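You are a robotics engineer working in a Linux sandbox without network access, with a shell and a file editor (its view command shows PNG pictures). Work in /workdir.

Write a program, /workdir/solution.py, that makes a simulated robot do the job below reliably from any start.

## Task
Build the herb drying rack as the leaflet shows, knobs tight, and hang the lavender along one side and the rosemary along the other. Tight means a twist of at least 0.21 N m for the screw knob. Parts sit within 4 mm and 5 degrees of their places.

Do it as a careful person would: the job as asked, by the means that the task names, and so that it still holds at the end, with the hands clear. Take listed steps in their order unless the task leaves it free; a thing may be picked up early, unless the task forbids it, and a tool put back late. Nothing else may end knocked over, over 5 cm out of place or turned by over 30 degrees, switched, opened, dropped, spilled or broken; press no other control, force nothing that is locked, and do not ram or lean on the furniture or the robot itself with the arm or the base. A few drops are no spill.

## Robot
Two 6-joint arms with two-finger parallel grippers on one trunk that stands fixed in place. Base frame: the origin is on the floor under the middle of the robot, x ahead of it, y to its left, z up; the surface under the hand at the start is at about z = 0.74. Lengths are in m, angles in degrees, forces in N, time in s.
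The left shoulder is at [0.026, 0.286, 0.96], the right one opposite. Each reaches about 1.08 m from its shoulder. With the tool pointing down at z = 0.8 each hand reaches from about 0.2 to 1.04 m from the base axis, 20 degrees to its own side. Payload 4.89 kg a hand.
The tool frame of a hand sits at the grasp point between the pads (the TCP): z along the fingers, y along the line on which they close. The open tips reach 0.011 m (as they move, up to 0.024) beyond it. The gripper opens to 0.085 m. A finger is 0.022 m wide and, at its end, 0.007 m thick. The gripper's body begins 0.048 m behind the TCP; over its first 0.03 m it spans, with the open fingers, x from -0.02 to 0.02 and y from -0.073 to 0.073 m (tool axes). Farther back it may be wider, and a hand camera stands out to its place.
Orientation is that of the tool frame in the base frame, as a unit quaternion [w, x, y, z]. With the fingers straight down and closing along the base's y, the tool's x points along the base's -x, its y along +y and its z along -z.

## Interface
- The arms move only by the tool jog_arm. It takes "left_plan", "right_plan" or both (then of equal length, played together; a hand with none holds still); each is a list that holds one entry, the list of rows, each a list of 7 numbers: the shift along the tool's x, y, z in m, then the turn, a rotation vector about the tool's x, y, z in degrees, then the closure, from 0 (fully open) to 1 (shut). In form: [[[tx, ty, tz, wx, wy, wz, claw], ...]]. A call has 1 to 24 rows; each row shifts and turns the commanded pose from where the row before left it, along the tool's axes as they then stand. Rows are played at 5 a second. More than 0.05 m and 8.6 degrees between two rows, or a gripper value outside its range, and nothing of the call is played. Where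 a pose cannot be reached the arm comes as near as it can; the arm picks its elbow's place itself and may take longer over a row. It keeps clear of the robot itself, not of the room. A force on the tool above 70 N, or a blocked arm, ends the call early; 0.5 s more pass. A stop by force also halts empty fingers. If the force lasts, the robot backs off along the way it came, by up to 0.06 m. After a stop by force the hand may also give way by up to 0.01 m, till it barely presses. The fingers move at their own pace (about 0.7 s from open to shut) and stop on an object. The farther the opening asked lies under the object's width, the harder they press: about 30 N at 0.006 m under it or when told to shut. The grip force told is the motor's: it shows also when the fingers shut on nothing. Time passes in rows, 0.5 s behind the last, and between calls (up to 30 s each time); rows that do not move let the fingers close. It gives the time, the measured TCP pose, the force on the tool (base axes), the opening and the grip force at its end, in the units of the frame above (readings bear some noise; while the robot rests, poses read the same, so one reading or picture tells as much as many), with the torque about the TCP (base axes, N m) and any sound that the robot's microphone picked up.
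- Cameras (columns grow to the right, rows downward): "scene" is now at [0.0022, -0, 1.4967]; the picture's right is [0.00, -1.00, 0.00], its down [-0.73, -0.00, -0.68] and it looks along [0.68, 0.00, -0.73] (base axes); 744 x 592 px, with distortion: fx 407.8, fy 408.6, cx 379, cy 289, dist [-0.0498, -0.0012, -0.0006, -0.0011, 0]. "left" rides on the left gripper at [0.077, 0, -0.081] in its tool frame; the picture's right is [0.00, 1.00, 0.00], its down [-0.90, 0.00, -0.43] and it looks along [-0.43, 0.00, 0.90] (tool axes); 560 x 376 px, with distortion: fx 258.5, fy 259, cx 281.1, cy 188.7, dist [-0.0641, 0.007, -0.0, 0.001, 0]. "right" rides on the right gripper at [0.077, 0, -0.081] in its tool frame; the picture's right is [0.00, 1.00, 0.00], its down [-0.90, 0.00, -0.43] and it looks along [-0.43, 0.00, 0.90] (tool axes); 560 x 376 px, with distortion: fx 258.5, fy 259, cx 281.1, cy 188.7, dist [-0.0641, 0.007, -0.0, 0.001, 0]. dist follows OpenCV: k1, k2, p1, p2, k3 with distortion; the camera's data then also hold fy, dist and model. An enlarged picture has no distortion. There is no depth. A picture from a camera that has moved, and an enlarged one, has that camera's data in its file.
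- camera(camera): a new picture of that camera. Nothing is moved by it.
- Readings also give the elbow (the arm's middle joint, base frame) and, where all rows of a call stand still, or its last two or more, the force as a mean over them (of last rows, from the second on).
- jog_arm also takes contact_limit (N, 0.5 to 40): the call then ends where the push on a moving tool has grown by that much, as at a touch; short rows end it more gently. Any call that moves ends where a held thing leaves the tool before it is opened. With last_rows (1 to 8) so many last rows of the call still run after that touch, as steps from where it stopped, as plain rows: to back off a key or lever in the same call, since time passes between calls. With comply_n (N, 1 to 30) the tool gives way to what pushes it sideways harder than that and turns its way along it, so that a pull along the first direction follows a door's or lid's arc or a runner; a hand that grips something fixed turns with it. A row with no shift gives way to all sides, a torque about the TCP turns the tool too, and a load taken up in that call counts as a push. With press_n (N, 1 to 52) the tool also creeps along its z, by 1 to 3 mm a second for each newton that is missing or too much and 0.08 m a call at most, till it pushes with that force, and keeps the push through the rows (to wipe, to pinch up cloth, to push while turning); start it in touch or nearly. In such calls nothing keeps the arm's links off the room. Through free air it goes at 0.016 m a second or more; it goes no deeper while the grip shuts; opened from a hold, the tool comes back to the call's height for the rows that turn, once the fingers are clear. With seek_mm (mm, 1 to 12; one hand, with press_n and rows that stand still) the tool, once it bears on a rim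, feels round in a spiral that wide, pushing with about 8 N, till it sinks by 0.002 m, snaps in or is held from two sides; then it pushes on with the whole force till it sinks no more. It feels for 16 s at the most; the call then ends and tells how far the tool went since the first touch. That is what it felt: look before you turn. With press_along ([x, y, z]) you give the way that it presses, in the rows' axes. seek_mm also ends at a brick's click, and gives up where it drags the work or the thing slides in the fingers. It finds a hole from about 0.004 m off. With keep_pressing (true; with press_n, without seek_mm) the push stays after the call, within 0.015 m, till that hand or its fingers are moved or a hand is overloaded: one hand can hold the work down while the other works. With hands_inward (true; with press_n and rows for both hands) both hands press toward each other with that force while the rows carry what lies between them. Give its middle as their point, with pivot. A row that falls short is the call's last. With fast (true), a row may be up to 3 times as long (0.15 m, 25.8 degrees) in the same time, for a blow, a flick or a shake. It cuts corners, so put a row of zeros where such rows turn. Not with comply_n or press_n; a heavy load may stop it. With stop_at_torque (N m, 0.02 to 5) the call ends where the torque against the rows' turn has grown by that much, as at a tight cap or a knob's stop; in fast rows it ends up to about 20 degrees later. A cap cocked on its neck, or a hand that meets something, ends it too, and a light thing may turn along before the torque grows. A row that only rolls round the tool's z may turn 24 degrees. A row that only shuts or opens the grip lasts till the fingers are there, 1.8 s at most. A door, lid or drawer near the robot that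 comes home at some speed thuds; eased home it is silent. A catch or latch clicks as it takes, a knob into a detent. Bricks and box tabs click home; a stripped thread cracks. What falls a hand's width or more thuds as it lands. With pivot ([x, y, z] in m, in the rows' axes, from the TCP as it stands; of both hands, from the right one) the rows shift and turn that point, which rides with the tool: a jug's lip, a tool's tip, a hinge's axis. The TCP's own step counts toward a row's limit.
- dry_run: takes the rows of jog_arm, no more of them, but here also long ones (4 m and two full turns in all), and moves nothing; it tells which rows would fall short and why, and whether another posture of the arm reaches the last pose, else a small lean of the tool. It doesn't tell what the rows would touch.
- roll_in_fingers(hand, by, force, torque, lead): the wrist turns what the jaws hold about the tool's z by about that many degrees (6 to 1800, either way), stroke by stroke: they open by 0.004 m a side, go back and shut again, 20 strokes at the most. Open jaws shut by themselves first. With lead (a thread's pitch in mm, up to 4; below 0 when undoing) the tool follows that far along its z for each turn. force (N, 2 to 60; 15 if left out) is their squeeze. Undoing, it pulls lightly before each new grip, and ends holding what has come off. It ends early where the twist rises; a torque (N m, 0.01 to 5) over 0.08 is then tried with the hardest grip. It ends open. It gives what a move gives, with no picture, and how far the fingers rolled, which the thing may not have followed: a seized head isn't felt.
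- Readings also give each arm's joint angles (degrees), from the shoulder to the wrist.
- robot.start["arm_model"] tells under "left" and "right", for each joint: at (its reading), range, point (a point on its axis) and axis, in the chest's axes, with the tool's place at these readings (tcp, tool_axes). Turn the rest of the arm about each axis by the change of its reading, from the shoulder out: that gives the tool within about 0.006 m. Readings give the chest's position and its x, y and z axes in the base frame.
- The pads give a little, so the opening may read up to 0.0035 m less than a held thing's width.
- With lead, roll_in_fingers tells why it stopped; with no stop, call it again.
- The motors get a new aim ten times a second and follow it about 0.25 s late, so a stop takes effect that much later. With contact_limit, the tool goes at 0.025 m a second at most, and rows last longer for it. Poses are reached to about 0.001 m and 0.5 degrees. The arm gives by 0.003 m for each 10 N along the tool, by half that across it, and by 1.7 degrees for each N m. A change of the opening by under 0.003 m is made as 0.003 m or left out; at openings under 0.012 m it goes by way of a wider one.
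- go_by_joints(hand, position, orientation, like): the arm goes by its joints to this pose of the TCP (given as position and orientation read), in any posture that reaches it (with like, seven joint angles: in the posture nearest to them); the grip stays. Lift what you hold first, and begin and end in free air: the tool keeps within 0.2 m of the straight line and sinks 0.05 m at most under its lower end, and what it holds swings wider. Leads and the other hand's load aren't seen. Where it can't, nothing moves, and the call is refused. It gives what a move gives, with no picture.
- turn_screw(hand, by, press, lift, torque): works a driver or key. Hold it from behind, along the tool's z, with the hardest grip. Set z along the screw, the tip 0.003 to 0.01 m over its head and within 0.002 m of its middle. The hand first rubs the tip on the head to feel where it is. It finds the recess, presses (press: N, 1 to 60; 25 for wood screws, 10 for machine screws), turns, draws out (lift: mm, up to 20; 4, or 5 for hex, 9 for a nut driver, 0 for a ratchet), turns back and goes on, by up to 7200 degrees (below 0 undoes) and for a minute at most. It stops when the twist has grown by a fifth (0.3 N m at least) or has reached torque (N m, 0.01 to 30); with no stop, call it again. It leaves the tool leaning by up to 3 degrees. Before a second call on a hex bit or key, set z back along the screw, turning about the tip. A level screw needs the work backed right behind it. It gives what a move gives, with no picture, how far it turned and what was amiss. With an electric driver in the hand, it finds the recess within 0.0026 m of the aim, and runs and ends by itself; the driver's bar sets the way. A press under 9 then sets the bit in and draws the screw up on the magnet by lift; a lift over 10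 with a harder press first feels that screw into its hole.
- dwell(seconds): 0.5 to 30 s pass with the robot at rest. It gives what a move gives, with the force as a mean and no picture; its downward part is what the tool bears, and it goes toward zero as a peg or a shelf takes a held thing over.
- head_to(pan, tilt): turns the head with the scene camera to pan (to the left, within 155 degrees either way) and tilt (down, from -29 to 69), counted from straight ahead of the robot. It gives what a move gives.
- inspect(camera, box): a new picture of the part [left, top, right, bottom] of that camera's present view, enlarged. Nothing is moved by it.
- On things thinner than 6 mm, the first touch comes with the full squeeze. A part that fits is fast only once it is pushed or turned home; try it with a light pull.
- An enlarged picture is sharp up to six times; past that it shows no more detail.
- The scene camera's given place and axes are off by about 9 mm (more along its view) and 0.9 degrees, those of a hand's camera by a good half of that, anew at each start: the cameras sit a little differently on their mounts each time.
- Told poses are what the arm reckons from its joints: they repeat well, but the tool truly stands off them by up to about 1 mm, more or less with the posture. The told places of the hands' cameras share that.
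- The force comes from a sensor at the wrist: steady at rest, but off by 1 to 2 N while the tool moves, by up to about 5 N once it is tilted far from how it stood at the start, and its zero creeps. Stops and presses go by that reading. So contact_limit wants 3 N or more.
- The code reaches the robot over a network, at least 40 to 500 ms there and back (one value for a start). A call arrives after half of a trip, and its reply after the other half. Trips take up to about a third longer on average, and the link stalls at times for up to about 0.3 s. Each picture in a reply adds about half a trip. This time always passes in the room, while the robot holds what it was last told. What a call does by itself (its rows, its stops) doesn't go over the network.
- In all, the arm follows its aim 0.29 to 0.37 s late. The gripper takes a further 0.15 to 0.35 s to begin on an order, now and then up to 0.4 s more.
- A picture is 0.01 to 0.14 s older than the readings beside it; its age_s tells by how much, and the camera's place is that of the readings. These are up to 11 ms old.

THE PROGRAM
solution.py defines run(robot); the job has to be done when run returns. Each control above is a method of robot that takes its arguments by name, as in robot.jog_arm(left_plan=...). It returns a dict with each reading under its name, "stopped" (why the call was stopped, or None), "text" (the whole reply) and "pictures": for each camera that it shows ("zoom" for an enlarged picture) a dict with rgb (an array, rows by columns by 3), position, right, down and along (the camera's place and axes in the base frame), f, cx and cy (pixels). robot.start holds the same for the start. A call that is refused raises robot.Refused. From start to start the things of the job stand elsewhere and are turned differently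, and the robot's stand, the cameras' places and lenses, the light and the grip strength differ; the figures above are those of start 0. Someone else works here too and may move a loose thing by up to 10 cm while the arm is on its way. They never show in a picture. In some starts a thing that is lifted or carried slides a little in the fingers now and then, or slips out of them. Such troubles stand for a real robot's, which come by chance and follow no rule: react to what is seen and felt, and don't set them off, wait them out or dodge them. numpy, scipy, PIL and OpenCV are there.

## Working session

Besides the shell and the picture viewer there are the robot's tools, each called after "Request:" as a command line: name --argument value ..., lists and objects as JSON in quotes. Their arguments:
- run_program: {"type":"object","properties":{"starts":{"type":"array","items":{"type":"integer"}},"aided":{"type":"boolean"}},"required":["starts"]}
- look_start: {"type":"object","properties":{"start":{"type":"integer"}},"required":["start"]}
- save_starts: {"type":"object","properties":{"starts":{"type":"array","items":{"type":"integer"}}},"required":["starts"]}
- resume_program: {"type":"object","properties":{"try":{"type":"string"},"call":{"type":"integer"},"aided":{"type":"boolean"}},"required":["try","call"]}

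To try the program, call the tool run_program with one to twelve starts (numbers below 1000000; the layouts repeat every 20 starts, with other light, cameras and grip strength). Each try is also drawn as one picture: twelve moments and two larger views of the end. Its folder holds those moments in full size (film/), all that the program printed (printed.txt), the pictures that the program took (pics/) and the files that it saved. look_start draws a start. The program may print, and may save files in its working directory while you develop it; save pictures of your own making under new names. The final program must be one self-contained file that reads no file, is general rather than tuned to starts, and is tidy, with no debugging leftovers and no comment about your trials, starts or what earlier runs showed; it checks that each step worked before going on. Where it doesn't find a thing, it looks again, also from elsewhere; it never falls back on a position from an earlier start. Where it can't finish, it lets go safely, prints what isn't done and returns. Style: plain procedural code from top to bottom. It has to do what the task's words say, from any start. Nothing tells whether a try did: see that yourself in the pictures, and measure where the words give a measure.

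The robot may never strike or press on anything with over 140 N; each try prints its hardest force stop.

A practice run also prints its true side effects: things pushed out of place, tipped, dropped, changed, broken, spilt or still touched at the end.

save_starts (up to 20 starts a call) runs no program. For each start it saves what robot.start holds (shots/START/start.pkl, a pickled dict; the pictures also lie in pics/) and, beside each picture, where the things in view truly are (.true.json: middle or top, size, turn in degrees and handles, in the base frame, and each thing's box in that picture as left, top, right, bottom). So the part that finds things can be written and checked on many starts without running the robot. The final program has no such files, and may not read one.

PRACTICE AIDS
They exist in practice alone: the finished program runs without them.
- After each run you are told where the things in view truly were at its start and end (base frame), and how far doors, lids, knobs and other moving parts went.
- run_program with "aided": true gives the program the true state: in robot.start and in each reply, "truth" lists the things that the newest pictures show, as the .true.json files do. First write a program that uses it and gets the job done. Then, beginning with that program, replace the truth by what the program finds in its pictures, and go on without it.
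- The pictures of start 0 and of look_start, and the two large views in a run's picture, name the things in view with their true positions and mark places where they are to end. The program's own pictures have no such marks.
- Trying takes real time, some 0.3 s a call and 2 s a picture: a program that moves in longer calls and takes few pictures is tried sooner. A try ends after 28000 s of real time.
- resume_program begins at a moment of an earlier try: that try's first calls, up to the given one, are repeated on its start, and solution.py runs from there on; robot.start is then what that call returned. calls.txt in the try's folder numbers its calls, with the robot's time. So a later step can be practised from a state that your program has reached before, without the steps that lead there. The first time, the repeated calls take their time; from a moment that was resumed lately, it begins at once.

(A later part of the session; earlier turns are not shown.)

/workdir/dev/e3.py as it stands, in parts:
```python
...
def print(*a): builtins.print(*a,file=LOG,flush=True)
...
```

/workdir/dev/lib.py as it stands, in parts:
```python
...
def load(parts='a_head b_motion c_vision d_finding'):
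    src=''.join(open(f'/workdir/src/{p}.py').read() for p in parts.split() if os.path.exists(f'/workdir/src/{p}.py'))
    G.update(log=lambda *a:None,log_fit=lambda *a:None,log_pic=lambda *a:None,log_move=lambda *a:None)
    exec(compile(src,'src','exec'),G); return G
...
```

```bash
cd /workdir && sed -n 1,330p src/e_steps.py
```

```text
def outline_of(kind):
    return {"base": base_outline, "dish": dish_outline, "post": post_outline, "rail": rail_outline,
            "knob": knob_outline}.get(kind, bunch_outline)


def resting(kind, x, y, yaw, floor):
    """The pose of a part that rests on a support at the height floor."""
    if kind in HERBS:
        return np.array([x, y, floor + COLLAR_RADIUS]), turn([0, 0, yaw]) @ turn([0, -93, 0])
    middle, half = EXTENTS[kind]
    return flat(x, y, floor + half[2] - middle[2], fold(yaw, 180, -30))


def on_work_top(place):
    """Whether a place lies between the table's front and the leaflet, going by the ends of the parts' tray."""
    pose, half = S["tray"]
    return -half[0] - 0.06 < within(pose, [place[0], place[1], 0])[0] < half[0] + LEAFLET_BEHIND_TRAY


def spot(pic, kind, low, high, floor, least=0.0):
    """The rough poses of the parts of a kind that the picture shows, the likeliest first."""
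    found = search(pic, kind, low, high, floor)
    if kind == "dish":
        found += [(score / 2, *rest) for score, *rest in search(pic, "dish on grey", low, high, floor)
                  if all(gap(rest, other[1:]) > 0.04 for other in found)]
    found = [entry for entry in sorted(found, reverse=True) if on_work_top(entry[1:])]
    log("spot", kind, [np.round(f, 3).tolist() for f in found[:6]])  #DBG
    return [resting(kind, *entry[1:], floor) for entry in found if entry[0] > least]


def survey():
    """A picture of the whole table from the scene camera."""
    park(*HANDS)
    return look("scene", corners((0.7, 0.05, S["table"]), (0.27, 0.6, 0)))


def find_tray(pic):
    """The pose and the half sizes of the blue tray of parts; its x points away from the robot."""
    grid = plan_grid(TABLE_LOW, TABLE_HIGH)
    blue = cv2.morphologyEx(np.uint8(plan_view(pic, "blue", grid, S["table"]) > 0.6), cv2.MORPH_OPEN, np.ones((2, 2)))
    shapes = cv2.findContours(cv2.dilate(blue, np.ones((7, 7))), cv2.RETR_EXTERNAL, cv2.CHAIN_APPROX_SIMPLE)[0]
    if not shapes or max(map(cv2.contourArea, shapes)) * CELL ** 2 < 0.03:
        raise Trouble("the tray of parts is not in sight")
    box = cv2.boxPoints(cv2.minAreaRect(max(shapes, key=cv2.contourArea)))[:, ::-1] * CELL + grid[0, 0]
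    pose = flat(*box.mean(0), 0, fold(np.degrees(np.arctan2(*(box[1] - box[0])[::-1])), 90))
    return pose, np.abs(within(pose, np.c_[box, np.zeros(4)])).max(0) - 3 * CELL


def support_under(kind):
    return S["table"] + TRAY_FLOOR * (kind != "base")


def note_parts(pic, kinds):
    for kind in kinds:
        S["seen"][kind] = spot(pic, kind, TABLE_LOW, TABLE_HIGH, support_under(kind))[:6]


def viewpoint(target, yaw, height, back):
    """A tool pose at a height over the target, and back from it so that the camera comes more nearly over it."""
    axes = down(yaw)
    return target - back * axes[:, 0] + height * UP, axes


def grasp_yaw(kind, part):
    if kind in HERBS:
        return np.degrees(np.arctan2(part[1][1, 2], part[1][0, 2]))
    return fold(yaw_of(part[1]), 90) if kind == "post" else fold(yaw_of(part[1]), 180, -30)


def measure(pic, kind, rough):
    """The exact pose of a resting part from its rough one, or None where its edges are not there."""
    near, far = (0, -0.004, 0.004), (0, -0.005, 0.005, -0.01, 0.01)
    if kind in HERBS:
        starts = around(rough, [0], near, (0, -0.003, 0.003, -0.006, 0.006))
        spreads = [0.0015, 0.003, 0.003, 3, 1, 0.01]
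    elif kind == "post":
        starts = around(rough, near, near, [0], [0], [0], (0, 20, -20, 40))
        spreads = [0.004, 0.004, 0.002, 0.3, 0.3, 8]
    else:
        starts = around(rough, far if kind in ("base", "rail") else near, near)
        starts += [] if kind == "base" else around(rough, [0], [0], (-TRAY_FLOOR, 0.012, 0.026))
        spreads = [0.004, 0.004, 0.0015, 0.3, 0.3, 0.01 if kind == "knob" else 3]
    part, support = fit_from(starts, [pic], outline_of(kind), spreads, 0.004)
    return part if support > (0.62 if kind in ("base", "post") else 0.72) else None


def look_closely(hand, kind, guess):
    """Goes over a guessed pose and follows the part there till it is in plain view.  Gives its pose, or None."""
    height, back = {"base": (0.23, 0.0), "dish": (0.08, 0.04), "post": (0.07, 0.03), "rail": (0.13, 0.02),
                    "knob": (0.06, 0.05)}.get(kind, (0.1, 0.0))
    for _ in range(3):
        yaw = grasp_yaw(kind, guess)
        view = leaned(hand, viewpoint(guess[0], yaw, height, back))
        while clearance(view, opening(hand)) < 0.012:
            view = leaned(hand, raised(view, 0.02))
        travel(hand, view, 0.27 if gap(tool(hand)[0], guess[0]) > 0.08 or clearance(tool(hand), OPEN) < 0.06 else 0)
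        pic = S["view"] = look(hand)
        roughs = spot(pic, kind, guess[0] - 0.13, guess[0] + 0.13, support_under(kind), LEAST_SCORES[kind])[:5]
        roughs.sort(key=lambda rough: gap(rough[0], guess[0]))
        part = next(filter(None, (measure(pic, kind, rough) for rough in roughs)), None)
        if part is None:
            return None
        if gap(part[0], guess[0]) < 0.02 and (kind == "knob" or abs(fold(grasp_yaw(kind, part) - yaw, 360)) < 20):
            break
        guess = part
    return part


def locate(hand, kind):
    """Finds a loose part: where one was seen, else by a new look over the table, else by flying over it."""
    for stage in range(6):
        if stage == 1:
            note_parts(survey(), [kind])
        elif stage > 1:
            flyer, across = (("left", 0.3), ("left", 0.55), ("right", -0.2), ("right", -0.5))[stage - 2]
            park(*(other for other in HANDS if other != flyer))
            place = np.array([S["tray"][0][0][0] + 0.04, across, S["table"] + 0.33])
            travel(flyer, (place, down(-90 if flyer == "left" else 90)), 0.3)
            note_parts(look(flyer), [kind])
            if flyer != hand:
                park(flyer)
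        for _ in range(min(3, len(S["seen"][kind]))):
            guess = S["seen"][kind].pop(0)
            part = gap(guess[0], SHOULDERS[hand]) < 0.96 and look_closely(hand, kind, guess)
            if part:
                S["seen"][kind] = [other for other in S["seen"][kind] if gap(other[0], part[0]) > 0.025]
                S["last"] = part
                return part
    raise Missing(f"no loose {kind} can be found within reach")


# ------------------------------------------------------------------------------------------------------- getting ready

def begin(robot):
    lens = robot.start["pictures"]
    scene = lens["scene"]
    S.clear()
    S.update(robot=robot, reply=robot.start, table=TABLE, lens=lens, aim={}, claw={}, held={}, seen={}, placed={}, base=None,
             bias={hand: (np.zeros(3), np.eye(3)) for hand in HANDS},
             error={camera: np.zeros(6) for camera in lens},
             grey={camera: grey_point(lens[camera]["rgb"]) for camera in lens},
             scene=(np.array(scene["position"]), np.array([scene["right"], scene["down"], scene["along"]]).T))
    for hand in HANDS:
        S["aim"][hand] = tool(hand)
        set_opening(hand, 0.04)


def calibrate_on_pads(hand):
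    """Finds how the hand's camera sits on its mount from its view of the finger pads.  Gives that picture."""
    shifts = sorted(corners((0, 0, 0), (0.002, 0.002, 0.003)).tolist() + [
        [x, y, z] for x in (-0.006, 0, 0.006) for y in (-0.006, 0, 0.006) for z in (-0.008, 0, 0.008)],
        key=np.linalg.norm)
    for _ in range(3):
        outline = at(tool(hand), pad_outline(opening(hand)))
        pic = look(hand, outline.reshape(-1, 1, 3) + corners((0, 0, 0), 0.006))
        outline, best = at(pic["tool"], pad_outline(pic["opening"])), (0.0, None)
        for shift in shifts:
            start = np.r_[shift, 0, 0, 0]
            change, support, _ = fit_edges([pic], lambda v: [(outline, nudged(pic["told"], start + v))],
                                           MOUNT_SPREADS, 0.003, past_fingers=False)
            best = max(best, (support, start + change), key=lambda fit: fit[0])
            if support > 0.95:
                break
        log("pads", hand, best)  #DBG
        if best[0] > 0.82:
            S["error"][hand] = best[1]
            return pic
        move(hand, (S["aim"][hand][0], turn([0, 0, -40]) @ S["aim"][hand][1]))
    raise Trouble(f"the {hand} camera does not show the finger pads clearly")


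def calibrate_on_base(pads, base):
    """Refines the left camera's error and the base's pose from two opposite views.  Sets the table's height."""
    views, error = [], S["error"]["left"]
    for yaw in (55, -95):
        travel("left", viewpoint(base[0], yaw, 0.23, 0.0), 0.26)
        views.append(look("left", at(base, corners((0, 0, 0), (0.18, 0.085, 0)))))
    base = flat(*base[0], yaw_of(base[1]))
    outlines = [base_outline(within(base, view["pose"][0])) for view in views]

    def moved(v):
        return nudged(base, np.r_[v[6:9], 0, 0, v[9]])

    def model(v):
        shapes = [at(pads["tool"], pad_outline(pads["opening"]))] + [at(moved(v), outline) for outline in outlines]
        return [(shape, nudged(pic["told"], error + v[:6])) for shape, pic in zip(shapes, [pads] + views)]

    change, support, _ = fit_edges([pads] + views, model, MOUNT_SPREADS + [0.005, 0.005, 0.003, 2], 0.004, False)
    log("cal", ((error + change[:6]) * [1e3, 1e3, 1e3, 1, 1, 1]).round(2), support, moved(change)[0], yaw_of(base[1]))  #DBG
    if support < 0.65:
        raise Trouble("the views of the base do not agree")
    S["error"]["left"], S["base"] = error + change[:6], moved(change)
    S["table"] = S["base"][0][2] - BASE_SIZE[2]


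def get_ready():
    """Looks the table over, calibrates the cameras and notes where the parts are."""
    pic = survey()
    S["tray"] = find_tray(pic)
    note_parts(pic, ["base"])
    calibrate_on_pads("right")
    pads = calibrate_on_pads("left")
    rough = list(S["seen"]["base"])
    calibrate_on_base(pads, locate("left", "base"))
    if rough and gap(rough[0][0], S["base"][0]) < 0.06:
        shift = S["base"][0] - rough[0][0]
        S["error"]["scene"][:3] += shift @ pic["pose"][1]
        pic["pose"] = pic["pose"][0] + shift, pic["pose"][1]
        S["tray"] = find_tray(pic)
    note_parts(pic, WIDTHS)


def farthest_reach(base):
    """How far from the left shoulder the work on a rack with this base goes."""
    places = at(base, [(s * x, t * y, 0) for s in (-1, 1) for t in (-1, 1) for x, y in ((SOCKET_AT, 0), (0.08, 0.05))])
    return max(gap(place, SHOULDERS["left"]) for place in places)


def room_around(base):
    """The least distances from the base to the tray of parts, to the herbs' tray and to the trays' front."""
    tray, half = S["tray"]
    rim = at(base, frame((0, 0, 0), BASE_SIZE[0] / 2, BASE_SIZE[1] / 2, 30, 12, 0)[:, 0])
    herbs = [at(bunch, -z * UP) for kind in HERBS for bunch in S["seen"][kind][:4] for z in (0, 0.07, BUNCH_LENGTH)]
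    on_tray = within(tray, rim)[:, :2]
    return np.array([(np.abs(on_tray) - half[:2]).max(1).min(),
                     min([np.linalg.norm(rim[:, :2] - herb[:2], axis=1).min() - 0.045 for herb in herbs], default=1.0),
                     on_tray[:, 0].min() + half[0]])


def bring_base_near():
    """Where the rack would stand beyond the left arm's reach, pulls the base nearer by the rib between its recesses."""
    base = S["base"]
    if farthest_reach(base) < RACK_REACH:
        return
    least = np.minimum(room_around(base) - 0.001, [0.03, 0.015, 0.0])
    shifts = [np.array([x, y, 0]) for x in np.arange(-0.2, 0.001, 0.01) for y in np.arange(-0.04, 0.2, 0.01)]
    shifts.sort(key=lambda s: np.linalg.norm(s) + 5 * max(0, farthest_reach((base[0] + s, base[1])) - RACK_REACH + 0.02))
    shift = next(s for s in shifts if all((room_around((base[0] + k * s, base[1])) > least).all() for k in (0.5, 1)))
    log("shift", shift, farthest_reach(base), room_around(base), room_around((base[0] + shift, base[1])))  #DBG
    rib = base[0] + (tip_reach(0.02) - RECESS_DEPTH) * UP, down(fold(yaw_of(base[1]) + 90, 180))
    travel("left", raised(rib, 0.012), 0.26, width=0.02)
    feel("left", raised(rib, -0.004), step=0.003)
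    if abs(tool("left")[0][2] - rib[0][2]) < 0.0035:
        move("left", raised(tool("left"), 0.0012))
        if 0.004 < grip("left", 0) < 0.012:
            place, axes = S["aim"]["left"]
            feel("left", (place + shift, axes), limit=18)
            base = base[0] + (tool("left")[0] - place) * [1, 1, 0], base[1]
        grip("left", 0.025)
    S["seen"]["base"] = [base]
    S["base"] = find_base()
    if farthest_reach(S["base"]) > RACK_REACH + 0.008:
        raise Trouble("the base is still too far away")


def find_base():
    base = locate("left", "base")
    return flat(base[0][0], base[0][1], S["table"] + BASE_SIZE[2], fold(yaw_of(base[1]), 180, yaw_of(S["base"][1])))


# ------------------------------------------------------------------------------------------------ taking and holding

def holding(hand):
    """Whether the hand still has what it took."""
    return hand in S["held"] and opening(hand) > S["held"][hand]["least"]


def close_on(hand, kind, part, grasp, margin, outline):
    """Takes a part by a grasp that is given in the part's frame; herbs only gently.

    The part is measured once more on the way in.  With the view before, that gives its place in all directions.
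    """
    width, asked = WIDTHS[kind], GENTLE_GRIP * (kind in HERBS)
    lead = 0.045 if kind == "post" else 0.028
    before = drawn_back(chain(part, grasp), lead)
    travel(hand, before, S["aim"][hand][0][2] - S["table"], width=width + 2 * margin)
    size = 0.012 + np.minimum(EXTENTS[kind][1], [1, 1, 0.03])
    pics = [S["view"], look(hand, at(part, corners((0, 0, -0.01), size)))]
    tilt = 1.5 if outline is bunch_outline else 0.3 if kind in ("dish", "rail", "post") else 0.01
    part, support = fit_from(around(part, [0], [0], (0, 0.003, -0.003)), pics, outline,
                             [0.003] * 3 + [tilt, tilt, 0.01 if kind in ("knob", *HERBS) else 2], 0.003, 0.75)
    if support < 0.55:
        raise Trouble(f"the {kind} is no longer where it was seen")
    grasp = chain(part, grasp)
    if feel(hand, drawn_back(grasp, lead - 0.005), grasp):
        if np.linalg.norm(tool(hand)[0] - grasp[0]) > 0.004:
            move(hand, before)
            raise Trouble(f"the fingers met something on their way to the {kind}")
    least = width - (0.0033 if kind in HERBS else 0.0045)
    if not least < grip(hand, asked) < width + 0.003:
        grip(hand, width + 2 * margin)
        move(hand, before)
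        raise Trouble(f"the fingers did not shut on the {kind}")
    inside = chain(inverse(tool(hand)), part)
    S["held"][hand] = {"kind": kind, "pose": (inside[0] * [1, 0, 1], inside[1]), "least": least, "from": tool(hand)}


def let_go(hand, margin=0.005):
    grip(hand, WIDTHS[S["held"].pop(hand)["kind"]] + 2 * margin)


def take_from_above(kind, part, attempt=0):
    """The left hand takes a part that stands upright.  Later attempts vary the grasp."""
    vary = (0, 1, -1)[attempt % 3]
    yaw = vary * 60 if kind == "knob" else grasp_yaw(kind, part) if kind in ("dish", "post", "rail") else yaw_of(part[1])
    depth = {"dish": 0.012, "post": 0.035, "rail": 0.0095, "knob": 0.0165}.get(kind, COLLAR_HOLD)
    grasp = np.array([0.02 * vary * (kind in ("dish", "rail")), 0, tip_reach(WIDTHS[kind]) - depth]), down(0)
    spins = {"knob": (0, 45, -45, 90, -90, 135, -135, 180), "post": (0, -90, 90, 180)}.get(kind, (0, 180))
    for spin in spins:
        turned = flat(*part[0], yaw + spin)
        if kind in HERBS or clearance(chain(turned, grasp), WIDTHS[kind] + 0.01) > 0.002:
            outline = collar_outline if kind in HERBS else outline_of(kind)
            return close_on("left", kind, turned, grasp, 0.009 if kind == "post" else 0.0045, outline)
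    raise Trouble(f"there is no room for the hand around the {kind}")


def take_bunch(kind):
    """The right hand lifts a bunch by the lower end of its collar and holds it out; the left takes the upper end."""
    lower_end = np.array([tip_reach(WIDTHS[kind]) - 0.0072, 0, -0.023]), np.array([[0, 0, -1], [0, -1, 0], [-1, 0, 0]])
    close_on("right", kind, locate("right", kind), lower_end, 0.006, bunch_outline)
    tray, half = S["tray"]
    place = np.array([tray[0][0] - half[0] + 0.12, -0.2, S["table"] + 0.28])
    move("right", leaned("right", raised(S["aim"]["right"], 0.07)))
    travel("right", (place, turn([45, 0, 0]) @ down(90)), 0.2)
    if not holding("right"):
        raise Trouble(f"the {kind} slipped out of the fingers")
    bunch = chain(tool("right"), S["held"]["right"]["pose"])[0], turn([-45, 0, 0])
    travel("left", chain(bunch, viewpoint(0 * UP, 0, 0.045, 0.065)), 0.33, width=0.04)
    S["view"] = look("left", at(bunch, corners((0, 0, 0), 0.028)))
```

```bash
cd /workdir && sed -n 331,800p src/e_steps.py; cat src/z_debug.py; cat mk.sh dev/lib.py dev/lg.sh dev/ov.py
```

```text
    starts = around(bunch, [0], (0, -0.004, 0.004, -0.008, 0.008, 0.012), (0, -0.005))
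    bunch, support = fit_from(starts, [S["view"]], collar_outline, [0.002, 0.003, 0.001, 0.01, 0.01, 0.01], 0.003, 0.8)
    if support < 0.55:
        raise Trouble(f"the {kind} is not as it should be in the right hand")
    close_on("left", kind, bunch, ((tip_reach(WIDTHS[kind]) - COLLAR_HOLD) * UP, down(0)), 0.006, collar_outline)
    S["held"]["left"]["pose"] = S["held"]["left"]["pose"][0], down(0)
    let_go("right", 0.006)
    move("right", drawn_back(S["aim"]["right"], 0.12))


def holder_of(goal):
    """The pose of the left tool that puts its part at the goal."""
    return chain(goal, inverse(S["held"]["left"]["pose"]))


def carry(goal, height):
    check_grip()
    travel("left", holder_of(goal), height)
    check_grip()


def check_grip():
    if not holding("left"):
        raise Trouble("the part slipped out of the fingers")


def check_hold(pic, height_felt=False):
    """Measures how the part now sits in the left hand, where it may have slid or swung.

    One picture hardly tells how far away a small part is.  So such a part is taken to slide along the fingers only,
    or, once a touch has told its height, across them only.
    """
    held = S["held"]["left"]
    kind, was = held["kind"], chain(pic["tool"], held["pose"])
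    large, steps = kind in ("dish", "rail"), np.array([0, -0.003, 0.003, -0.006])
    across, along = large or height_felt, large or not height_felt
    swings = (0, 4, -4, 9, -9) if large or kind == "post" else (0,)
    starts = around(was, steps * across if not large else (0, -0.005, 0.005), [0], steps * along if not large else [0],
                    [0], swings)
    spreads = [0.002 if across else 0.0001, 0.0004, 0.002 if along else 0.0001, 0.3, 1.5 if len(swings) > 1 else 0.01,
               0.3]
    part, support = fit_from(starts, [pic], held_post_outline if kind == "post" else outline_of(kind), spreads, 0.003,
                             0.74)
    box = corners(*EXTENTS[kind])
    if support > 0.55 and np.abs(at(part, box) - at(was, box)).max() > 0.0022 * (kind == "dish"):
        held["pose"] = chain(inverse(pic["tool"]), part)


def check_base(pic):
    """Makes sure that the base is where it was, and finds it anew where it is not."""
    base, support = fit_part([pic], base_outline, S["base"], lying(0.001, 0.4), 0.0025)
    if support < 0.3:
        S["seen"]["base"] = []
        S["base"] = find_base()
        raise Trouble("the base was not where it had been")
    return base if support > 0.5 else S["base"]


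def set_down(goal, above, below):
    """Lowers the held part from above its goal till it touches.  Gives how far over the goal it then is."""
    pose, held = holder_of(goal), S["held"]["left"]
    foot = -POST_LENGTH * UP * (held["kind"] == "post")
    for _ in range(4):
        move("left", raised(pose, above))
        miss = (at(goal, foot) - at(chain(tool("left"), held["pose"]), foot)) * [1, 1, 0]
        log("miss", (1e3 * miss).round(1))  #DBG
        if np.linalg.norm(miss) < 0.0005:
            break
        pose = pose[0] + 0.7 * miss, pose[1]
    feel("left", raised(S["aim"]["left"], -above - below), limit=3.0)
    check_grip()
    log("set_down", (1e3 * (at(chain(tool("left"), held["pose"]), foot) - at(goal, foot))).round(1))  #DBG
    return tool("left")[0][2] - pose[0][2]


def insert(seat, shown, rim, entered, look_from):
    """Lowers the held part into its seat.  Where it lands on the rim instead, lifts it, looks again and tries anew.

    seat(picture) gives the goal; shown are the points to look at; rim, entered and look_from are heights over the goal.
    """
    held, height_felt = S["held"]["left"], False
    for attempt in range(14):
        pic = look("left", shown)
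        check_hold(pic, height_felt)
        goal = seat(pic)
        x, y = np.array([(0, 0), (1, 0), (-1, 0), (0, 1), (0, -1), (2, 0), (-2, 0)][attempt // 2]) * (attempt % 2 or 0.5)
        over = set_down((at(goal, (0.0013 * x, 0.0013 * y, 0)), goal[1]), rim + 0.005, 0.005)
        if over < entered:
            return goal
        if abs(over - rim) > 0.002:
            held["pose"], height_felt = (held["pose"][0] + (over - rim) * UP, held["pose"][1]), True
        move("left", raised(S["aim"]["left"], look_from - rim))
    raise Trouble(f"the {held['kind']} does not go into its seat")


def on_base(base, x, z, period, middle):
    """A pose on the base's long axis, turned as near to the yaw middle as the part's symmetry allows."""
    return flat(*at(base, (x, 0, z)), fold(yaw_of(base[1]), period, middle))


def confirm(kind, which, part, support, goal, far, tilted):
    """Notes a part as placed where it sits at its goal; else it is the first to be taken again."""
    log("confirm", kind, which, (1e3 * within(goal, part[0])).round(1), turn_between(goal[1], part[1]).round(1), round(support, 2))  #DBG
    if support < 0.5 or np.linalg.norm(part[0] - goal[0]) > far or lean_of(part[1]) > tilted:
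        S["last"] = part
        if support > 0.5 and kind not in ("post", "knob"):
            take_from_above(kind, part)
            move("left", raised(S["aim"]["left"], 0.01))
        raise Trouble(f"the {kind} does not sit in its place")
    S["placed"][kind, which] = part


# ---------------------------------------------------------------------------------------------------------- the steps

def set_dish(kind, side):
    def recess(base):
        return on_base(base, side * RECESS_AT, DISH_SIZE[2] - RECESS_DEPTH, 180, -30)

    carry(raised(recess(S["base"]), 0.035), 0.26)
    goal = insert(lambda pic: recess(check_base(pic)), None, RECESS_DEPTH, 0.0027, 0.035)
    let_go("left")
    travel("left", viewpoint(goal[0], yaw_of(goal[1]), 0.1, 0.02), 0.09)
    S["view"] = look("left")
    confirm(kind, side, *fit_part([S["view"]], dish_outline, goal, [0.002, 0.002, 0.002, 2, 2, 2], 0.004), goal, 0.003, 2)


def set_post(kind, side):
    def socket(base):
        return on_base(base, side * SOCKET_AT, POST_LENGTH - SOCKET_DEPTH, 90, 0)

    start, goal = S["aim"]["left"], socket(S["base"])
    way = np.linspace(start[0], goal[0], 30)
    others = [pose for (what, _), pose in S["placed"].items() if what == "post"] or S["seen"]["post"][:1]
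    in_the_way = any(gap(place, other[0]) < 0.05 for place in way for other in others)
    move("left", leaned("left", raised(start, 0.04)))
    carry(raised(goal, SOCKET_DEPTH + 0.018), 0.41 if in_the_way else 0.27)
    goal = insert(lambda pic: socket(check_base(pic)), at(goal, corners((0, 0, -0.06), (0.02, 0.02, 0.125))),
                  SOCKET_DEPTH - 0.0007, 0.009, SOCKET_DEPTH + 0.018)
    let_go("left", 0.009)
    travel("left", viewpoint(goal[0], yaw_of(goal[1]), 0.07, 0.02), 0.26)
    confirm(kind, side, *measure_post(goal), goal, 0.006, 2.5)


def measure_post(post):
    pic = look("left", at(post, corners((0, 0, -0.03), (0.02, 0.02, 0.06))))
    return fit_part([pic], post_outline, post, [0.003, 0.003, 0.001, 0.5, 0.5, 2], 0.004)


def measure_rail(rail):
    """Looks at the mounted rail from above."""
    travel("left", viewpoint(rail[0], fold(yaw_of(rail[1]) + 90, 180), 0.1, 0.0), 0.29)
    pic = S["view"] = look("left")
    starts = [rail] + [nudged(rail, np.array([0, y, 0, 0, 0, yaw])) for y, yaw in (
        (0.006, 0), (-0.006, 0), (0.01, 4), (-0.01, 4), (0.01, -4), (-0.01, -4))]
    return fit_from(starts, [pic], rail_outline, [0.003, 0.003, 0.002, 1, 1, 2], 0.004, 0.7)


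def set_rail(kind, which):
    tips = [at(S["placed"]["post", side], STUD_LENGTH * UP) for side in (-1, 1)]
    yaw = fold(np.degrees(np.arctan2(*(tips[1] - tips[0])[1::-1])), 180, -30)
    goal = flat(*(np.mean(tips, 0) + (RAIL_SIZE[2] - STUD_LENGTH) * UP), yaw)
    carry(raised(goal, 0.045), 0.29)
    insert(lambda pic: goal, None, STUD_LENGTH, 0.007, 0.045)
    let_go("left")
    confirm(kind, which, *measure_rail(goal), goal, 0.005, 2.0)


def tighten():
    """Rolls the knob in the left hand till it is tight, then rises and unwinds the wrist."""
    S["held"].pop("left")
    wound, tight = S["reply"]["left_joint angles"][-1], False
    for _ in range(5):
        S["reply"] = S["robot"].roll_in_fingers(hand="left", by=1800, lead=1.0, torque=KNOB_TORQUE)
        log_move("left", "roll")  #DBG
        tight = "torque asked" in (S["reply"]["stopped"] or "")
        if S["reply"]["stopped"]:
            break
    S["aim"]["left"] = tool("left")
    set_opening("left", 0.045)
    unwind = (S["reply"]["left_joint angles"][-1] - wound) / 15
    play({"left": [[0, 0, -0.015, 0, 0, 0]] * 2 + [[0, 0, 0, 0, 0, unwind]] * 15 + [[0.0] * 6]})
    return tight


def set_knob(kind, side):
    def on_stud(pic):
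        starts = around(S["placed"]["rail", 0], [0], (0, -0.004, 0.004))
        rail, support = fit_from(starts, [pic], rail_end_outline(side), lying(0.003, 1), 0.004, 0.6)
        post = flat(*at(rail if support > 0.4 else starts[0], (side * SOCKET_AT, 0, -RAIL_SIZE[2])), 0)
        stud, support = fit_from([post], [pic], stud_outline, [0.0008, 0.0008, 0.0001, 0.01, 0.01, 0.01], 0.0015)
        return raised(stud if support > 0.6 else post, RAIL_SIZE[2] + KNOB_HEIGHT)

    goal = flat(*at(S["placed"]["rail", 0], (side * SOCKET_AT, 0, KNOB_HEIGHT)), 0)
    carry(raised(goal, 0.04), 0.29)
    goal = insert(on_stud, at(goal, corners((0, 0, 0.005), (0.03, 0.035, 0.04))), STUD_LENGTH - RAIL_SIZE[2] + 0.0005,
                  0.009, 0.04)
    tight = tighten()
    close_view = look("left", at(goal, corners((0, 0, -0.01), (0.03, 0.03, 0.02))))
    remeasure_rack()
    log("rail on base", (1e3 * within(S["base"], S["placed"]["rail", 0][0])).round(1), round(fold(yaw_of(S["placed"]["rail", 0][1]) - yaw_of(S["base"][1]), 180), 2))  #DBG
    goal = flat(*at(S["placed"]["rail", 0], (side * SOCKET_AT, 0, KNOB_HEIGHT)), 0)
    knob, support = fit_from(around(goal, [0], [0], (0, 0.004, 0.008)), [close_view, S["view"]], knob_outline,
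                             [0.002, 0.002, 0.003, 0.01, 0.01, 0.01], 0.003, 0.75)
    confirm(kind, side, knob, support, goal, 0.004 * tight, 3.0)


def remeasure_rack():
    rail, support = measure_rail(S["placed"]["rail", 0])
    if support < 0.5:
        raise Missing("the rail is no longer where it was mounted")
    S["placed"]["rail", 0] = rail


def hang(kind, which):
    side, slot = which

    def pocket(rail):
        place = at(rail, (side * slot, side * POCKET_AT, COLLAR_LENGTH - POCKET_DEPTH))
        return flat(*place, fold(yaw_of(rail[1]) + 90, 180))

    def look_at_slot():
        pic = look("left", at(chain(tool("left"), S["held"]["left"]["pose"]), corners((0, 0, -0.01), (0.04, 0.05, 0.015))))
        check_hold(pic)
        rail, support = fit_from([S["placed"]["rail", 0]], [pic], rail_outline, lying(0.0015, 0.2), 0.003)
        return pocket(rail if support > 0.45 else S["placed"]["rail", 0])

    def beside(pose, distance):
        return pose[0] + distance * side * S["placed"]["rail", 0][1][:, 1] + 0.0095 * UP, pose[1]

    goal = pocket(S["placed"]["rail", 0])
    if np.linalg.norm(chain(tool("left"), S["held"]["left"]["pose"])[0] - beside(goal, 0)[0]) > 0.008:
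        carry(beside(goal, 0.04), 0.395 if gap(tool("left")[0], goal[0]) > 0.05 else 0)
        goal = look_at_slot()
        move("left", holder_of(beside(goal, 0.026)))
        if feel("left", holder_of(beside(goal, 0)), limit=3.0):
            move("left", holder_of(beside(goal, 0.04)))
            raise Trouble(f"the {kind} does not go into its slot")
    goal = look_at_slot()
    set_down(goal, 0.007, 0.004)
    let_go("left", 0.004)
    pics = []
    for back in (0.0, 0.06):
        move("left", leaned("left", viewpoint(goal[0], yaw_of(goal[1]), 0.05, back)), width=0.04)
        pics.append(look("left", at(goal, corners((0, 0, -0.005), (0.025, 0.025, 0.01)))))
    S["view"] = pics[-1]
    bunch, support = fit_from(around(goal, (0, -0.004, 0.004), [0], (0, 0.003)), pics, collar_outline,
                              [0.002, 0.002, 0.002, 1, 1, 0.01], 0.003, 0.75)
    confirm(kind, which, bunch, support, goal, 0.0028, 8.0)


def withdraw():
    """After a step that went wrong: opens empty fingers and draws back each hand that is down at its work."""
    for hand in HANDS:
        S["aim"][hand] = tool(hand)
        if hand in S["held"] and not holding(hand):
            let_go(hand)
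    if "right" in S["held"]:
        if "left" not in S["held"] and np.linalg.norm(tool("left")[0] - tool("right")[0]) < 0.2:
            move("left", drawn_back(S["aim"]["left"], 0.1))
        put_back("right")


def put_back(hand):
    """Lays what the hand holds where it was taken from."""
    source = S["held"][hand]["from"]
    travel(hand, raised(source, 0.04), 0.3)
    feel(hand, source)
    let_go(hand)
    move(hand, leaned(hand, raised(S["aim"][hand], 0.06)))


def install(step, kind, which):
    """Fetches a part and puts it in its place, with new attempts where something goes wrong."""
    for attempt in range(8):
        try:
            log("==", kind, which, attempt, S["reply"]["time"])  #DBG
            if "left" not in S["held"] and kind in HERBS:
                take_bunch(kind)
            elif "left" not in S["held"]:
                take_from_above(kind, locate("left", kind), attempt)
            step(kind, which)
            S.pop("last", None)
            return
        except Trouble as why:
            print(f"Trying again: {why}.")
            log("TROUBLE", why)  #DBG
            withdraw()
            if "left" not in S["held"] and "last" in S:
                S["seen"][kind].insert(0, S.pop("last"))
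    raise Missing(f"a {kind} could not be put in its place")


def repeat(step):
    for _ in range(3):
        try:
            return step()
        except Trouble as why:
            print(f"Trying again: {why}.")
            log("TROUBLE", why)  #DBG
            last = why
    raise last


def build():
    repeat(get_ready)
    repeat(bring_base_near)
    S.pop("last")
    save_state("ready")  #DBG
    ends = sorted((-1, 1), key=lambda side: -gap(at(S["base"], (side * SOCKET_AT, 0, 0)), SHOULDERS["left"]))
    for step, kind in ((set_dish, "dish"), (set_post, "post")):
        for side in ends:
            install(step, kind, side)
    install(set_rail, "rail", 0)
    save_state("rail")  #DBG
    for side in (-1, 1):
        install(set_knob, "knob", side)
    save_state("knobs")  #DBG
    hang_herbs()


def hang_herbs():
    rail = S["placed"]["rail", 0]
    far = max((-1, 1), key=lambda side: gap(at(rail, (0, side * 0.05, 0)), SHOULDERS["left"]))
    for kind, side in zip(HERBS, (far, -far)):
        for slot in SLOTS_AT:
            install(hang, kind, (side, slot))


def run(robot):
    begin(robot)
    try:
        build()
        print("The rack is built and the herbs are hung.")
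    except (Trouble, Missing, robot.Refused) as why:
        log("FAILED", why)  #DBG
        print(f"Not finished: {why}.")
    park(*HANDS)

import pickle, os, time
LOG = open("log.txt", "w")
np.set_printoptions(suppress=True, linewidth=200)
def log(*a):
    print(*a, file=LOG, flush=True)
def log_move(hand, options):
    r = S["reply"]; p, R = tool(hand)
    extra = [l[:110] for l in r["text"].split("\n") if not l.startswith(("left_", "right_", "time", "chest", "head", "left joints", "right joints"))]
    log(f"  t={r['time']:.0f} {hand[0]} p={(p * 1e3).round(1)} z={np.degrees(R[:2, 2]).round(1)} yaw={yaw_of(R):.1f} F={r[hand + '_wrist_force']} w={r[hand + '_grip_width'] * 1e3:.1f} g={r[hand + '_gripper_force']:.0f}", options or "", extra or "")
def log_pic(pic):
    S["n"] = S.get("n", 0) + 1; pic["n"] = S["n"]
    d = {k: v for k, v in pic.items() if k != "rgb"}
    d["png"] = cv2.imencode(".png", pic["rgb"])[1]; d["table"] = S.get("table")
    pickle.dump(d, open(f"p{S['n']:03d}.pkl", "wb")); log(f"pic {S['n']} {pic['camera']} f={pic['f']:.0f}")
def log_fit(pics, uvs, good, seen):
    k = 0; out = []
    for pic, uv in zip(pics, uvs):
        out.append((pic["n"], uv[:, 0].astype(np.float32), good[k:k + len(uv)], seen[k:k + len(uv)])); k += len(uv)
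    with open("fits.pkl", "ab") as f: pickle.dump(out, f)
def save_state(tag):
    pickle.dump({k: v for k, v in S.items() if k not in ("robot",)}, open(f"state_{tag}.pkl", "wb"))
    log(f"STATE {tag} t={S['reply']['time']}")
#!/bin/bash
# mk.sh [extra]: debug build
cd /workdir/src; cat a_head.py b_motion.py c_vision.py d_finding.py e_steps.py z_debug.py $1 > ../solution.py; python3 -m py_compile ../solution.py
import pickle,json,cv2,numpy as np,glob,sys,os
G={}
def load(parts='a_head b_motion c_vision d_finding'):
    src=''.join(open(f'/workdir/src/{p}.py').read() for p in parts.split() if os.path.exists(f'/workdir/src/{p}.py'))
    G.update(log=lambda *a:None,log_fit=lambda *a:None,log_pic=lambda *a:None,log_move=lambda *a:None)
    exec(compile(src,'src','exec'),G); return G
def shot(s,cam):
    st=pickle.load(open(f'/workdir/shots/{s}/start.pkl','rb'));p=st['pictures'][cam]
    K=np.array([[p['f'],0,p['cx']],[0,p.get('fy',p['f']),p['cy']],[0,0,1]]);K2=K.copy();K2[1,1]=p['f']
    rgb=cv2.undistort(p['rgb'],K,np.array(p['dist']),None,K2)
    pose=(np.array(p['position']),np.array([p['right'],p['down'],p['along']]).T)
    return dict(camera=cam,told=pose,pose=pose,rgb=rgb,f=p['f'],middle=np.array([p['cx'],p['cy']])),json.load(open(f'/workdir/shots/{s}/pics/000_{cam}.true.json'))['things']
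def logged(run,n):
    d=glob.glob('/workdir/runs/'+run+'*')[0] if not os.path.isdir('/workdir/runs/'+run) else '/workdir/runs/'+run
    p=pickle.load(open(f'{d}/p{n:03d}.pkl','rb'));p['rgb']=cv2.imdecode(p['png'],1);return p
#!/bin/bash
# lg.sh run 'from' nlines [width]
awk -v a="$2" 'index($0,a){f=1} f' /workdir/runs/$1/log.txt | sed -e "s/; the commanded pose.*//" -e "s/{'contact_limit': \([0-9.]*\)}/L\1/" -e "s/stopped in row \([0-9]*\) (\(left\|right\) hand): the force on the tool changed by as much as was asked/TOUCH\1/" -e 's/_outline//' -e 's/  */ /g' | head -$3 | cut -c1-${4:-150}
"""ov.py run cols n1 n2 ... : montage of pictures with their fits"""
import sys,pickle,cv2,numpy as np,glob,os
d=glob.glob('/workdir/runs/'+sys.argv[1]+'*')[0] if not os.path.isdir(sys.argv[1]) else sys.argv[1];cols=int(sys.argv[2]);fits={}
if os.path.exists(d+'/fits.pkl'):
  with open(d+'/fits.pkl','rb') as f:
    while True:
        try:
            for n,uv,g,s in pickle.load(f): fits.setdefault(n,[]).append((uv,g,s))
        except EOFError: break
ims=[]
for a in sys.argv[3:]:
    n=int(a.rstrip('r'));p=pickle.load(open(f'{d}/p{n:03d}.pkl','rb'));im=cv2.imdecode(p['png'],1)[...,::-1].copy()
    for uv,g,s in ([] if a.endswith('r') else fits.get(n,[])[-3:]):
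        for q,a1,b in zip(uv,g,s):
            if np.abs(q).max()<3000: cv2.circle(im,(int(q[0]*16),int(q[1]*16)),16,(0,255,0) if a1 else (0,0,255) if b else (255,160,0),-1,cv2.LINE_AA,4)
    if im.shape[1]!=560: im=cv2.resize(im,(473,376),interpolation=cv2.INTER_AREA);im=np.pad(im,((0,0),(0,87),(0,0)))
    im=cv2.resize(im,(560,376));cv2.putText(im,str(n),(3,14),0,.5,(0,255,255),1);ims.append(im)
while len(ims)%cols: ims.append(0*ims[0])
cv2.imwrite('/tmp/a.png',np.vstack([np.hstack(ims[i:i+cols]) for i in range(0,len(ims),cols)]))
```

```bash
cd /workdir && ls runs | tail -30; python3 dev/ov.py /workdir/runs/011_start43 2 4 5 6 7; dev/lg.sh 011_start43 'pads' 40 200; nproc; free -g
```

```text
002_start0
003_start0
004_start0
004_start12
005_start0
005_start16
006_start0
006_start16
006_start3
007_start21
007_start26
007_start38
008_start26
008_start38
009_start16
009_start38
010_start21
010_start3
010_start38
011_start41
011_start42
011_start43
011_start44
011_start45
011_start46
011_start47
011_start48
pads right (np.float64(0.8235294117647058), array([-0.00557731, 0.00476488, 0.00131506, -0.55027152, 0.39133277, -0.32970138]))
pic 3 left f=674
pads left (np.float64(0.9901960784313726), array([-0.0003026 , 0.00310215, 0.00751558, 0.19689185, -0.15251195, 0.33529811]))
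 t=12 l p=[ 610.4 197.4 1000.1] z=[-0. 0.] yaw=-88.0 F=[-0.1, 0.2, 0.7] w=39.9 g=0 
pic 4 left f=231
spot base [[0.327, 0.628, 0.187, 92.0]]
FIT [4] base sup=0.99 at=[627.9 195.2 769.3] yaw=-88.22 d=[-7.7 0.7 -0.7] [ 0.1 0.6 -0.2]
 t=18 l p=[ 628.3 194.6 1000.5] z=[-0.2 0.1] yaw=55.1 F=[-0.4, 0.2, 0.4] w=39.9 g=0 
pic 5 left f=260
 t=23 l p=[ 627.9 194.6 1000.2] z=[-0. -0.] yaw=-95.3 F=[0.2, -0.4, 0.5] w=39.9 g=0 
pic 6 left f=268
cal [ 0.11 3.23 7.5 0.27 -0.38 0.33] 0.851764705882353 [0.62745126 0.19615662 0.76894159] -88.22374773344418
spot dish [[0.59, 0.5, 0.455, 90.0], [0.531, 0.59, 0.455, 90.0], [0.263, 0.808, 0.502, 30.0], [0.257, 0.485, -0.025, 0.0], [0.242, 0.455, -0.198, 90.0], [0.229, 0.718, -0.028, 0.0]]
spot post [[0.488, 0.73, 0.417, 0.0], [0.477, 0.728, 0.49, 0.0], [0.103, 0.785, -0.575, 0.0]]
spot rail [[0.754, 0.613, 0.567, 0.0], [0.222, 0.848, 0.48, 28.0], [0.165, 0.838, 0.58, 32.0], [0.102, 0.6, -0.595, 172.0]]
spot knob [[0.962, 0.67, 0.42, 0.0], [0.951, 0.68, 0.5, 0.0], [0.466, 0.828, 0.265, 0.0], [0.423, 0.728, -0.573, 0.0]]
spot lavender [[0.583, 0.605, -0.218, 180.0], [0.561, 0.605, -0.105, 180.0], [0.541, 0.605, -0.163, 180.0], [0.494, 0.605, -0.05, 176.0], [0.106, 0.775, -0.568, 244.0]]
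spot rosemary [[0.547, 0.775, -0.223, 180.0], [0.528, 0.775, -0.165, 180.0], [0.449, 0.775, -0.11, 180.0], [0.44, 0.778, -0.053, 180.0], [0.106, 0.775, -0.568, 244.0]]
STATE ready t=23.1
== dish 1 0 23.1
 t=43 l p=[500.5 414.5 842. ] z=[-0.1 0.2] yaw=-90.2 F=[-0.1, 0.0, 0.5] w=39.9 g=0 
pic 7 left f=231
spot dish [[0.976, 0.505, 0.457, 90.0], [0.954, 0.598, 0.457, 90.0], [0.196, 0.408, 0.487, 12.0], [0.195, 0.41, 0.425, 12.0], [0.081, 0.595, 0.417, 90.0], [0.063, 0.49, 0.415, 0.0]]
FIT [7] dish sup=1.00 at=[506.2 458.6 761.4] yaw=-89.90 d=[-1.1 1.2 0.5] [-0. 0.2 0.1]
 t=45 l p=[507.1 459. 797.2] z=[-0. -0.] yaw=-89.8 F=[0.2, -0.5, 0.2] w=67.3 g=0 
pic 8 left f=382
FIT [7, 8] dish sup=0.89 at=[506.5 457.7 760.8] yaw=-89.80 d=[ 0.9 0.3 -0.6] [0. 0.2 0.1]
 t=47 l p=[507.9 457.6 768.4] z=[0.1 0. ] yaw=-89.8 F=[0.5, -0.2, 0.8] w=67.3 g=0 L4.0 
 t=49 l p=[507.9 457.7 768.4] z=[0. 0.1] yaw=-89.8 F=[-0.2, -0.2, 0.4] w=58.1 g=35 
 t=54 l p=[629.4 140.5 826.3] z=[0.2 0.1] yaw=-88.4 F=[-0.1, -0.2, 0.2] w=58.1 g=35 
pic 9 left f=231
FIT [9] dish sup=0.91 at=[628.8 140.2 818.6] yaw=-88.14 d=[ 0.3 -0. 0.1] [-0.1 1.4 0.1]
 t=55 l p=[628.5 141.6 799.7] z=[0.1 0.1] yaw=-88.2 F=[0.2, -0.1, 0.0] w=58.1 g=36 
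miss [ 1. -0. -0.]
 t=56 l p=[629.4 141.6 799.5] z=[0.1 0.1] yaw=-88.2 F=[0.2, -0.2, 0.1] w=58.1 g=35 
miss [ 0.1 -0. -0. ]
 t=58 l p=[630. 140.7 794.3] z=[-0. 0.2] yaw=-88.2 F=[0.2, -0.7, 1.4] w=58.1 g=35 L3.0 ['TOUCH3
set_down [ 0.5 -0.8 3.5]
 t=59 l p=[629.8 141.3 825.6] z=[-0.1 -0.2] yaw=-87.6 F=[0.2, -0.5, -0.8] w=58.1 g=36 
pic 10 left f=231
2
               total        used        free      shared  buff/cache   available
Mem:               3           0           3           0           0           3
Swap:              0           0           0
```

View /tmp/a.png

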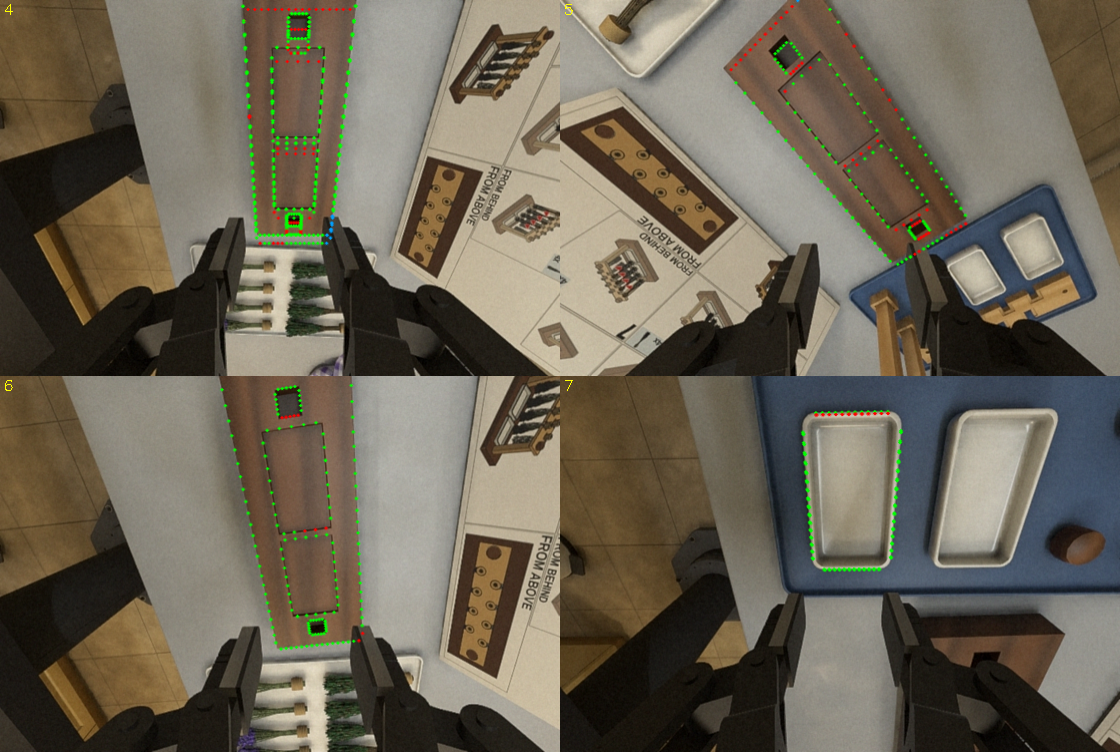

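```bash
cd /workdir && grep -n "TROUBLE\|^==\|FAILED\|left the tool" runs/011_start41/log.txt | cut -c1-170 | head -40; echo; grep -n "TROUBLE\|^==\|FAILED\|left the tool" runs/011_start44/log.txt | cut -c1-170 | head -40; ls runs/011_start41 | grep -v "^p[0-9]"; python3 -c "
import json;d=json.load(open('shots/0/pics/000_scene.true.json'));print(d.keys());
for t in d['things'][:30]: print(t)"
```

```text
29:== dish 1 0 25.9
55:== dish -1 0 71.7
93:== post 1 0 117.7
107:  t=134 l p=[745.6 349.8 958.5] z=[-0.5 -0.1] yaw=1.2 F=[0.1, 0.0, -1.3] w=5.7 g=34  ['stopped in row 2 (left hand): the held thing left the tool; the commanded pose 
108:TROUBLE the left hand was stopped: stopped in row 2 (left hand): the held thing left the tool; the commanded pose is now the measured one
110:== post 1 1 135.9
125:TROUBLE the left hand fell short of its goal
126:== post 1 2 152.4
128:TROUBLE the left hand fell short of its goal
129:== post 1 3 153.8
135:TROUBLE the left hand fell short of its goal
136:== post 1 4 159.2
138:TROUBLE the left hand fell short of its goal
139:== post 1 5 160.7
145:TROUBLE the left hand fell short of its goal
146:== post 1 6 166.3
148:TROUBLE the left hand fell short of its goal
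149:== post 1 7 167.8
155:TROUBLE the left hand fell short of its goal
156:FAILED a post could not be put in its place

36:== dish 1 0 57.3
59:== dish -1 0 85.6
80:== post 1 0 111.8
104:== post -1 0 138.7
128:== rail 0 0 163.7
155:== knob -1 0 193.8
191:== knob 1 0 396.0
224:== lavender (-1, -0.0615) 0 595.0
247:TROUBLE the left hand fell short of its goal
248:== lavender (-1, -0.0615) 1 630.1
250:TROUBLE the left hand fell short of its goal
251:== lavender (-1, -0.0615) 2 631.3
253:TROUBLE the left hand fell short of its goal
254:== lavender (-1, -0.0615) 3 632.5
281:== lavender (-1, -0.0135) 0 653.4
294:TROUBLE the left hand fell short of its goal
296:FAILED the left hand fell short of its goal
calls.txt
film
film.png
fits.pkl
log.txt
pics
printed.txt
solution.py
state_ready.pkl
dict_keys(['time_s', 'things'])
{'name': 'herb rack base', 'centre': [0.688, -0.029, 0.755], 'size': [0.31, 0.12, 0.03], 'yaw': -94.0, 'tilt': 0, 'foot_top_z': [0.74, 0.77], 'box': [327, 263, 457, 311]}
{'name': 'rack post', 'centre': [0.791, 0.318, 0.848], 'size': [0.022, 0.022, 0.209], 'yaw': -89.0, 'tilt': 0, 'foot_top_z': [0.744, 0.953], 'box': [246, 203, 267, 260]}
{'name': 'bud dish', 'centre': [0.555, 0.275, 0.753], 'size': [0.1, 0.058, 0.018], 'yaw': -89.0, 'tilt': 0, 'foot_top_z': [0.744, 0.762], 'box': [239, 318, 286, 342]}
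{'name': 'rack post', 'centre': [0.792, 0.243, 0.848], 'size': [0.022, 0.022, 0.209], 'yaw': -89.0, 'tilt': 0, 'foot_top_z': [0.744, 0.953], 'box': [278, 213, 295, 259]}
{'name': 'bud dish', 'centre': [0.645, 0.276, 0.753], 'size': [0.1, 0.058, 0.018], 'yaw': -89.0, 'tilt': 0, 'foot_top_z': [0.744, 0.762], 'box': [247, 289, 290, 312]}
{'name': 'slotted rail', 'centre': [0.664, 0.389, 0.75], 'size': [0.284, 0.058, 0.012], 'yaw': 1.0, 'tilt': 0, 'foot_top_z': [0.744, 0.756], 'box': [199, 256, 249, 345]}
{'name': 'lavender bunch', 'centre': [0.58, -0.251, 0.756], 'size': [0.032, 0.032, 0.145], 'yaw': -94.0, 'tilt': 93, 'foot_top_z': [0.732, 0.781], 'box': [482, 294, 499, 344]}
{'name': 'lavender bunch', 'centre': [0.577, -0.307, 0.756], 'size': [0.032, 0.032, 0.145], 'yaw': -94.0, 'tilt': 93, 'foot_top_z': [0.732, 0.781], 'box': [504, 295, 524, 345]}
{'name': 'lavender bunch', 'centre': [0.574, -0.363, 0.756], 'size': [0.032, 0.032, 0.145], 'yaw': -94.0, 'tilt': 93, 'foot_top_z': [0.732, 0.781], 'box': [527, 296, 550, 346]}
{'name': 'lavender bunch', 'centre': [0.571, -0.419, 0.756], 'size': [0.032, 0.032, 0.145], 'yaw': -94.0, 'tilt': 93, 'foot_top_z': [0.732, 0.781], 'box': [550, 297, 575, 346]}
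{'name': 'rosemary bunch', 'centre': [0.75, -0.261, 0.756], 'size': [0.032, 0.032, 0.145], 'yaw': -94.0, 'tilt': 93, 'foot_top_z': [0.732, 0.781], 'box': [475, 248, 490, 289]}
{'name': 'rosemary bunch', 'centre': [0.747, -0.317, 0.756], 'size': [0.032, 0.032, 0.145], 'yaw': -94.0, 'tilt': 93, 'foot_top_z': [0.732, 0.781], 'box': [495, 248, 512, 290]}
{'name': 'rosemary bunch', 'centre': [0.744, -0.373, 0.756], 'size': [0.032, 0.032, 0.145], 'yaw': -94.0, 'tilt': 93, 'foot_top_z': [0.732, 0.781], 'box': [516, 249, 534, 291]}
{'name': 'rosemary bunch', 'centre': [0.74, -0.429, 0.756], 'size': [0.032, 0.032, 0.145], 'yaw': -94.0, 'tilt': 93, 'foot_top_z': [0.732, 0.781], 'box': [536, 250, 557, 292]}
{'name': 'screw knob', 'centre': [0.748, 0.326, 0.754], 'size': [0.028, 0.028, 0.021], 'yaw': 60.0, 'tilt': 0, 'foot_top_z': [0.744, 0.765], 'box': [252, 265, 263, 276]}
{'name': 'screw knob', 'centre': [0.709, 0.255, 0.754], 'size': [0.028, 0.028, 0.021], 'yaw': -90.0, 'tilt': 0, 'foot_top_z': [0.744, 0.765], 'box': [276, 275, 288, 287]}
```

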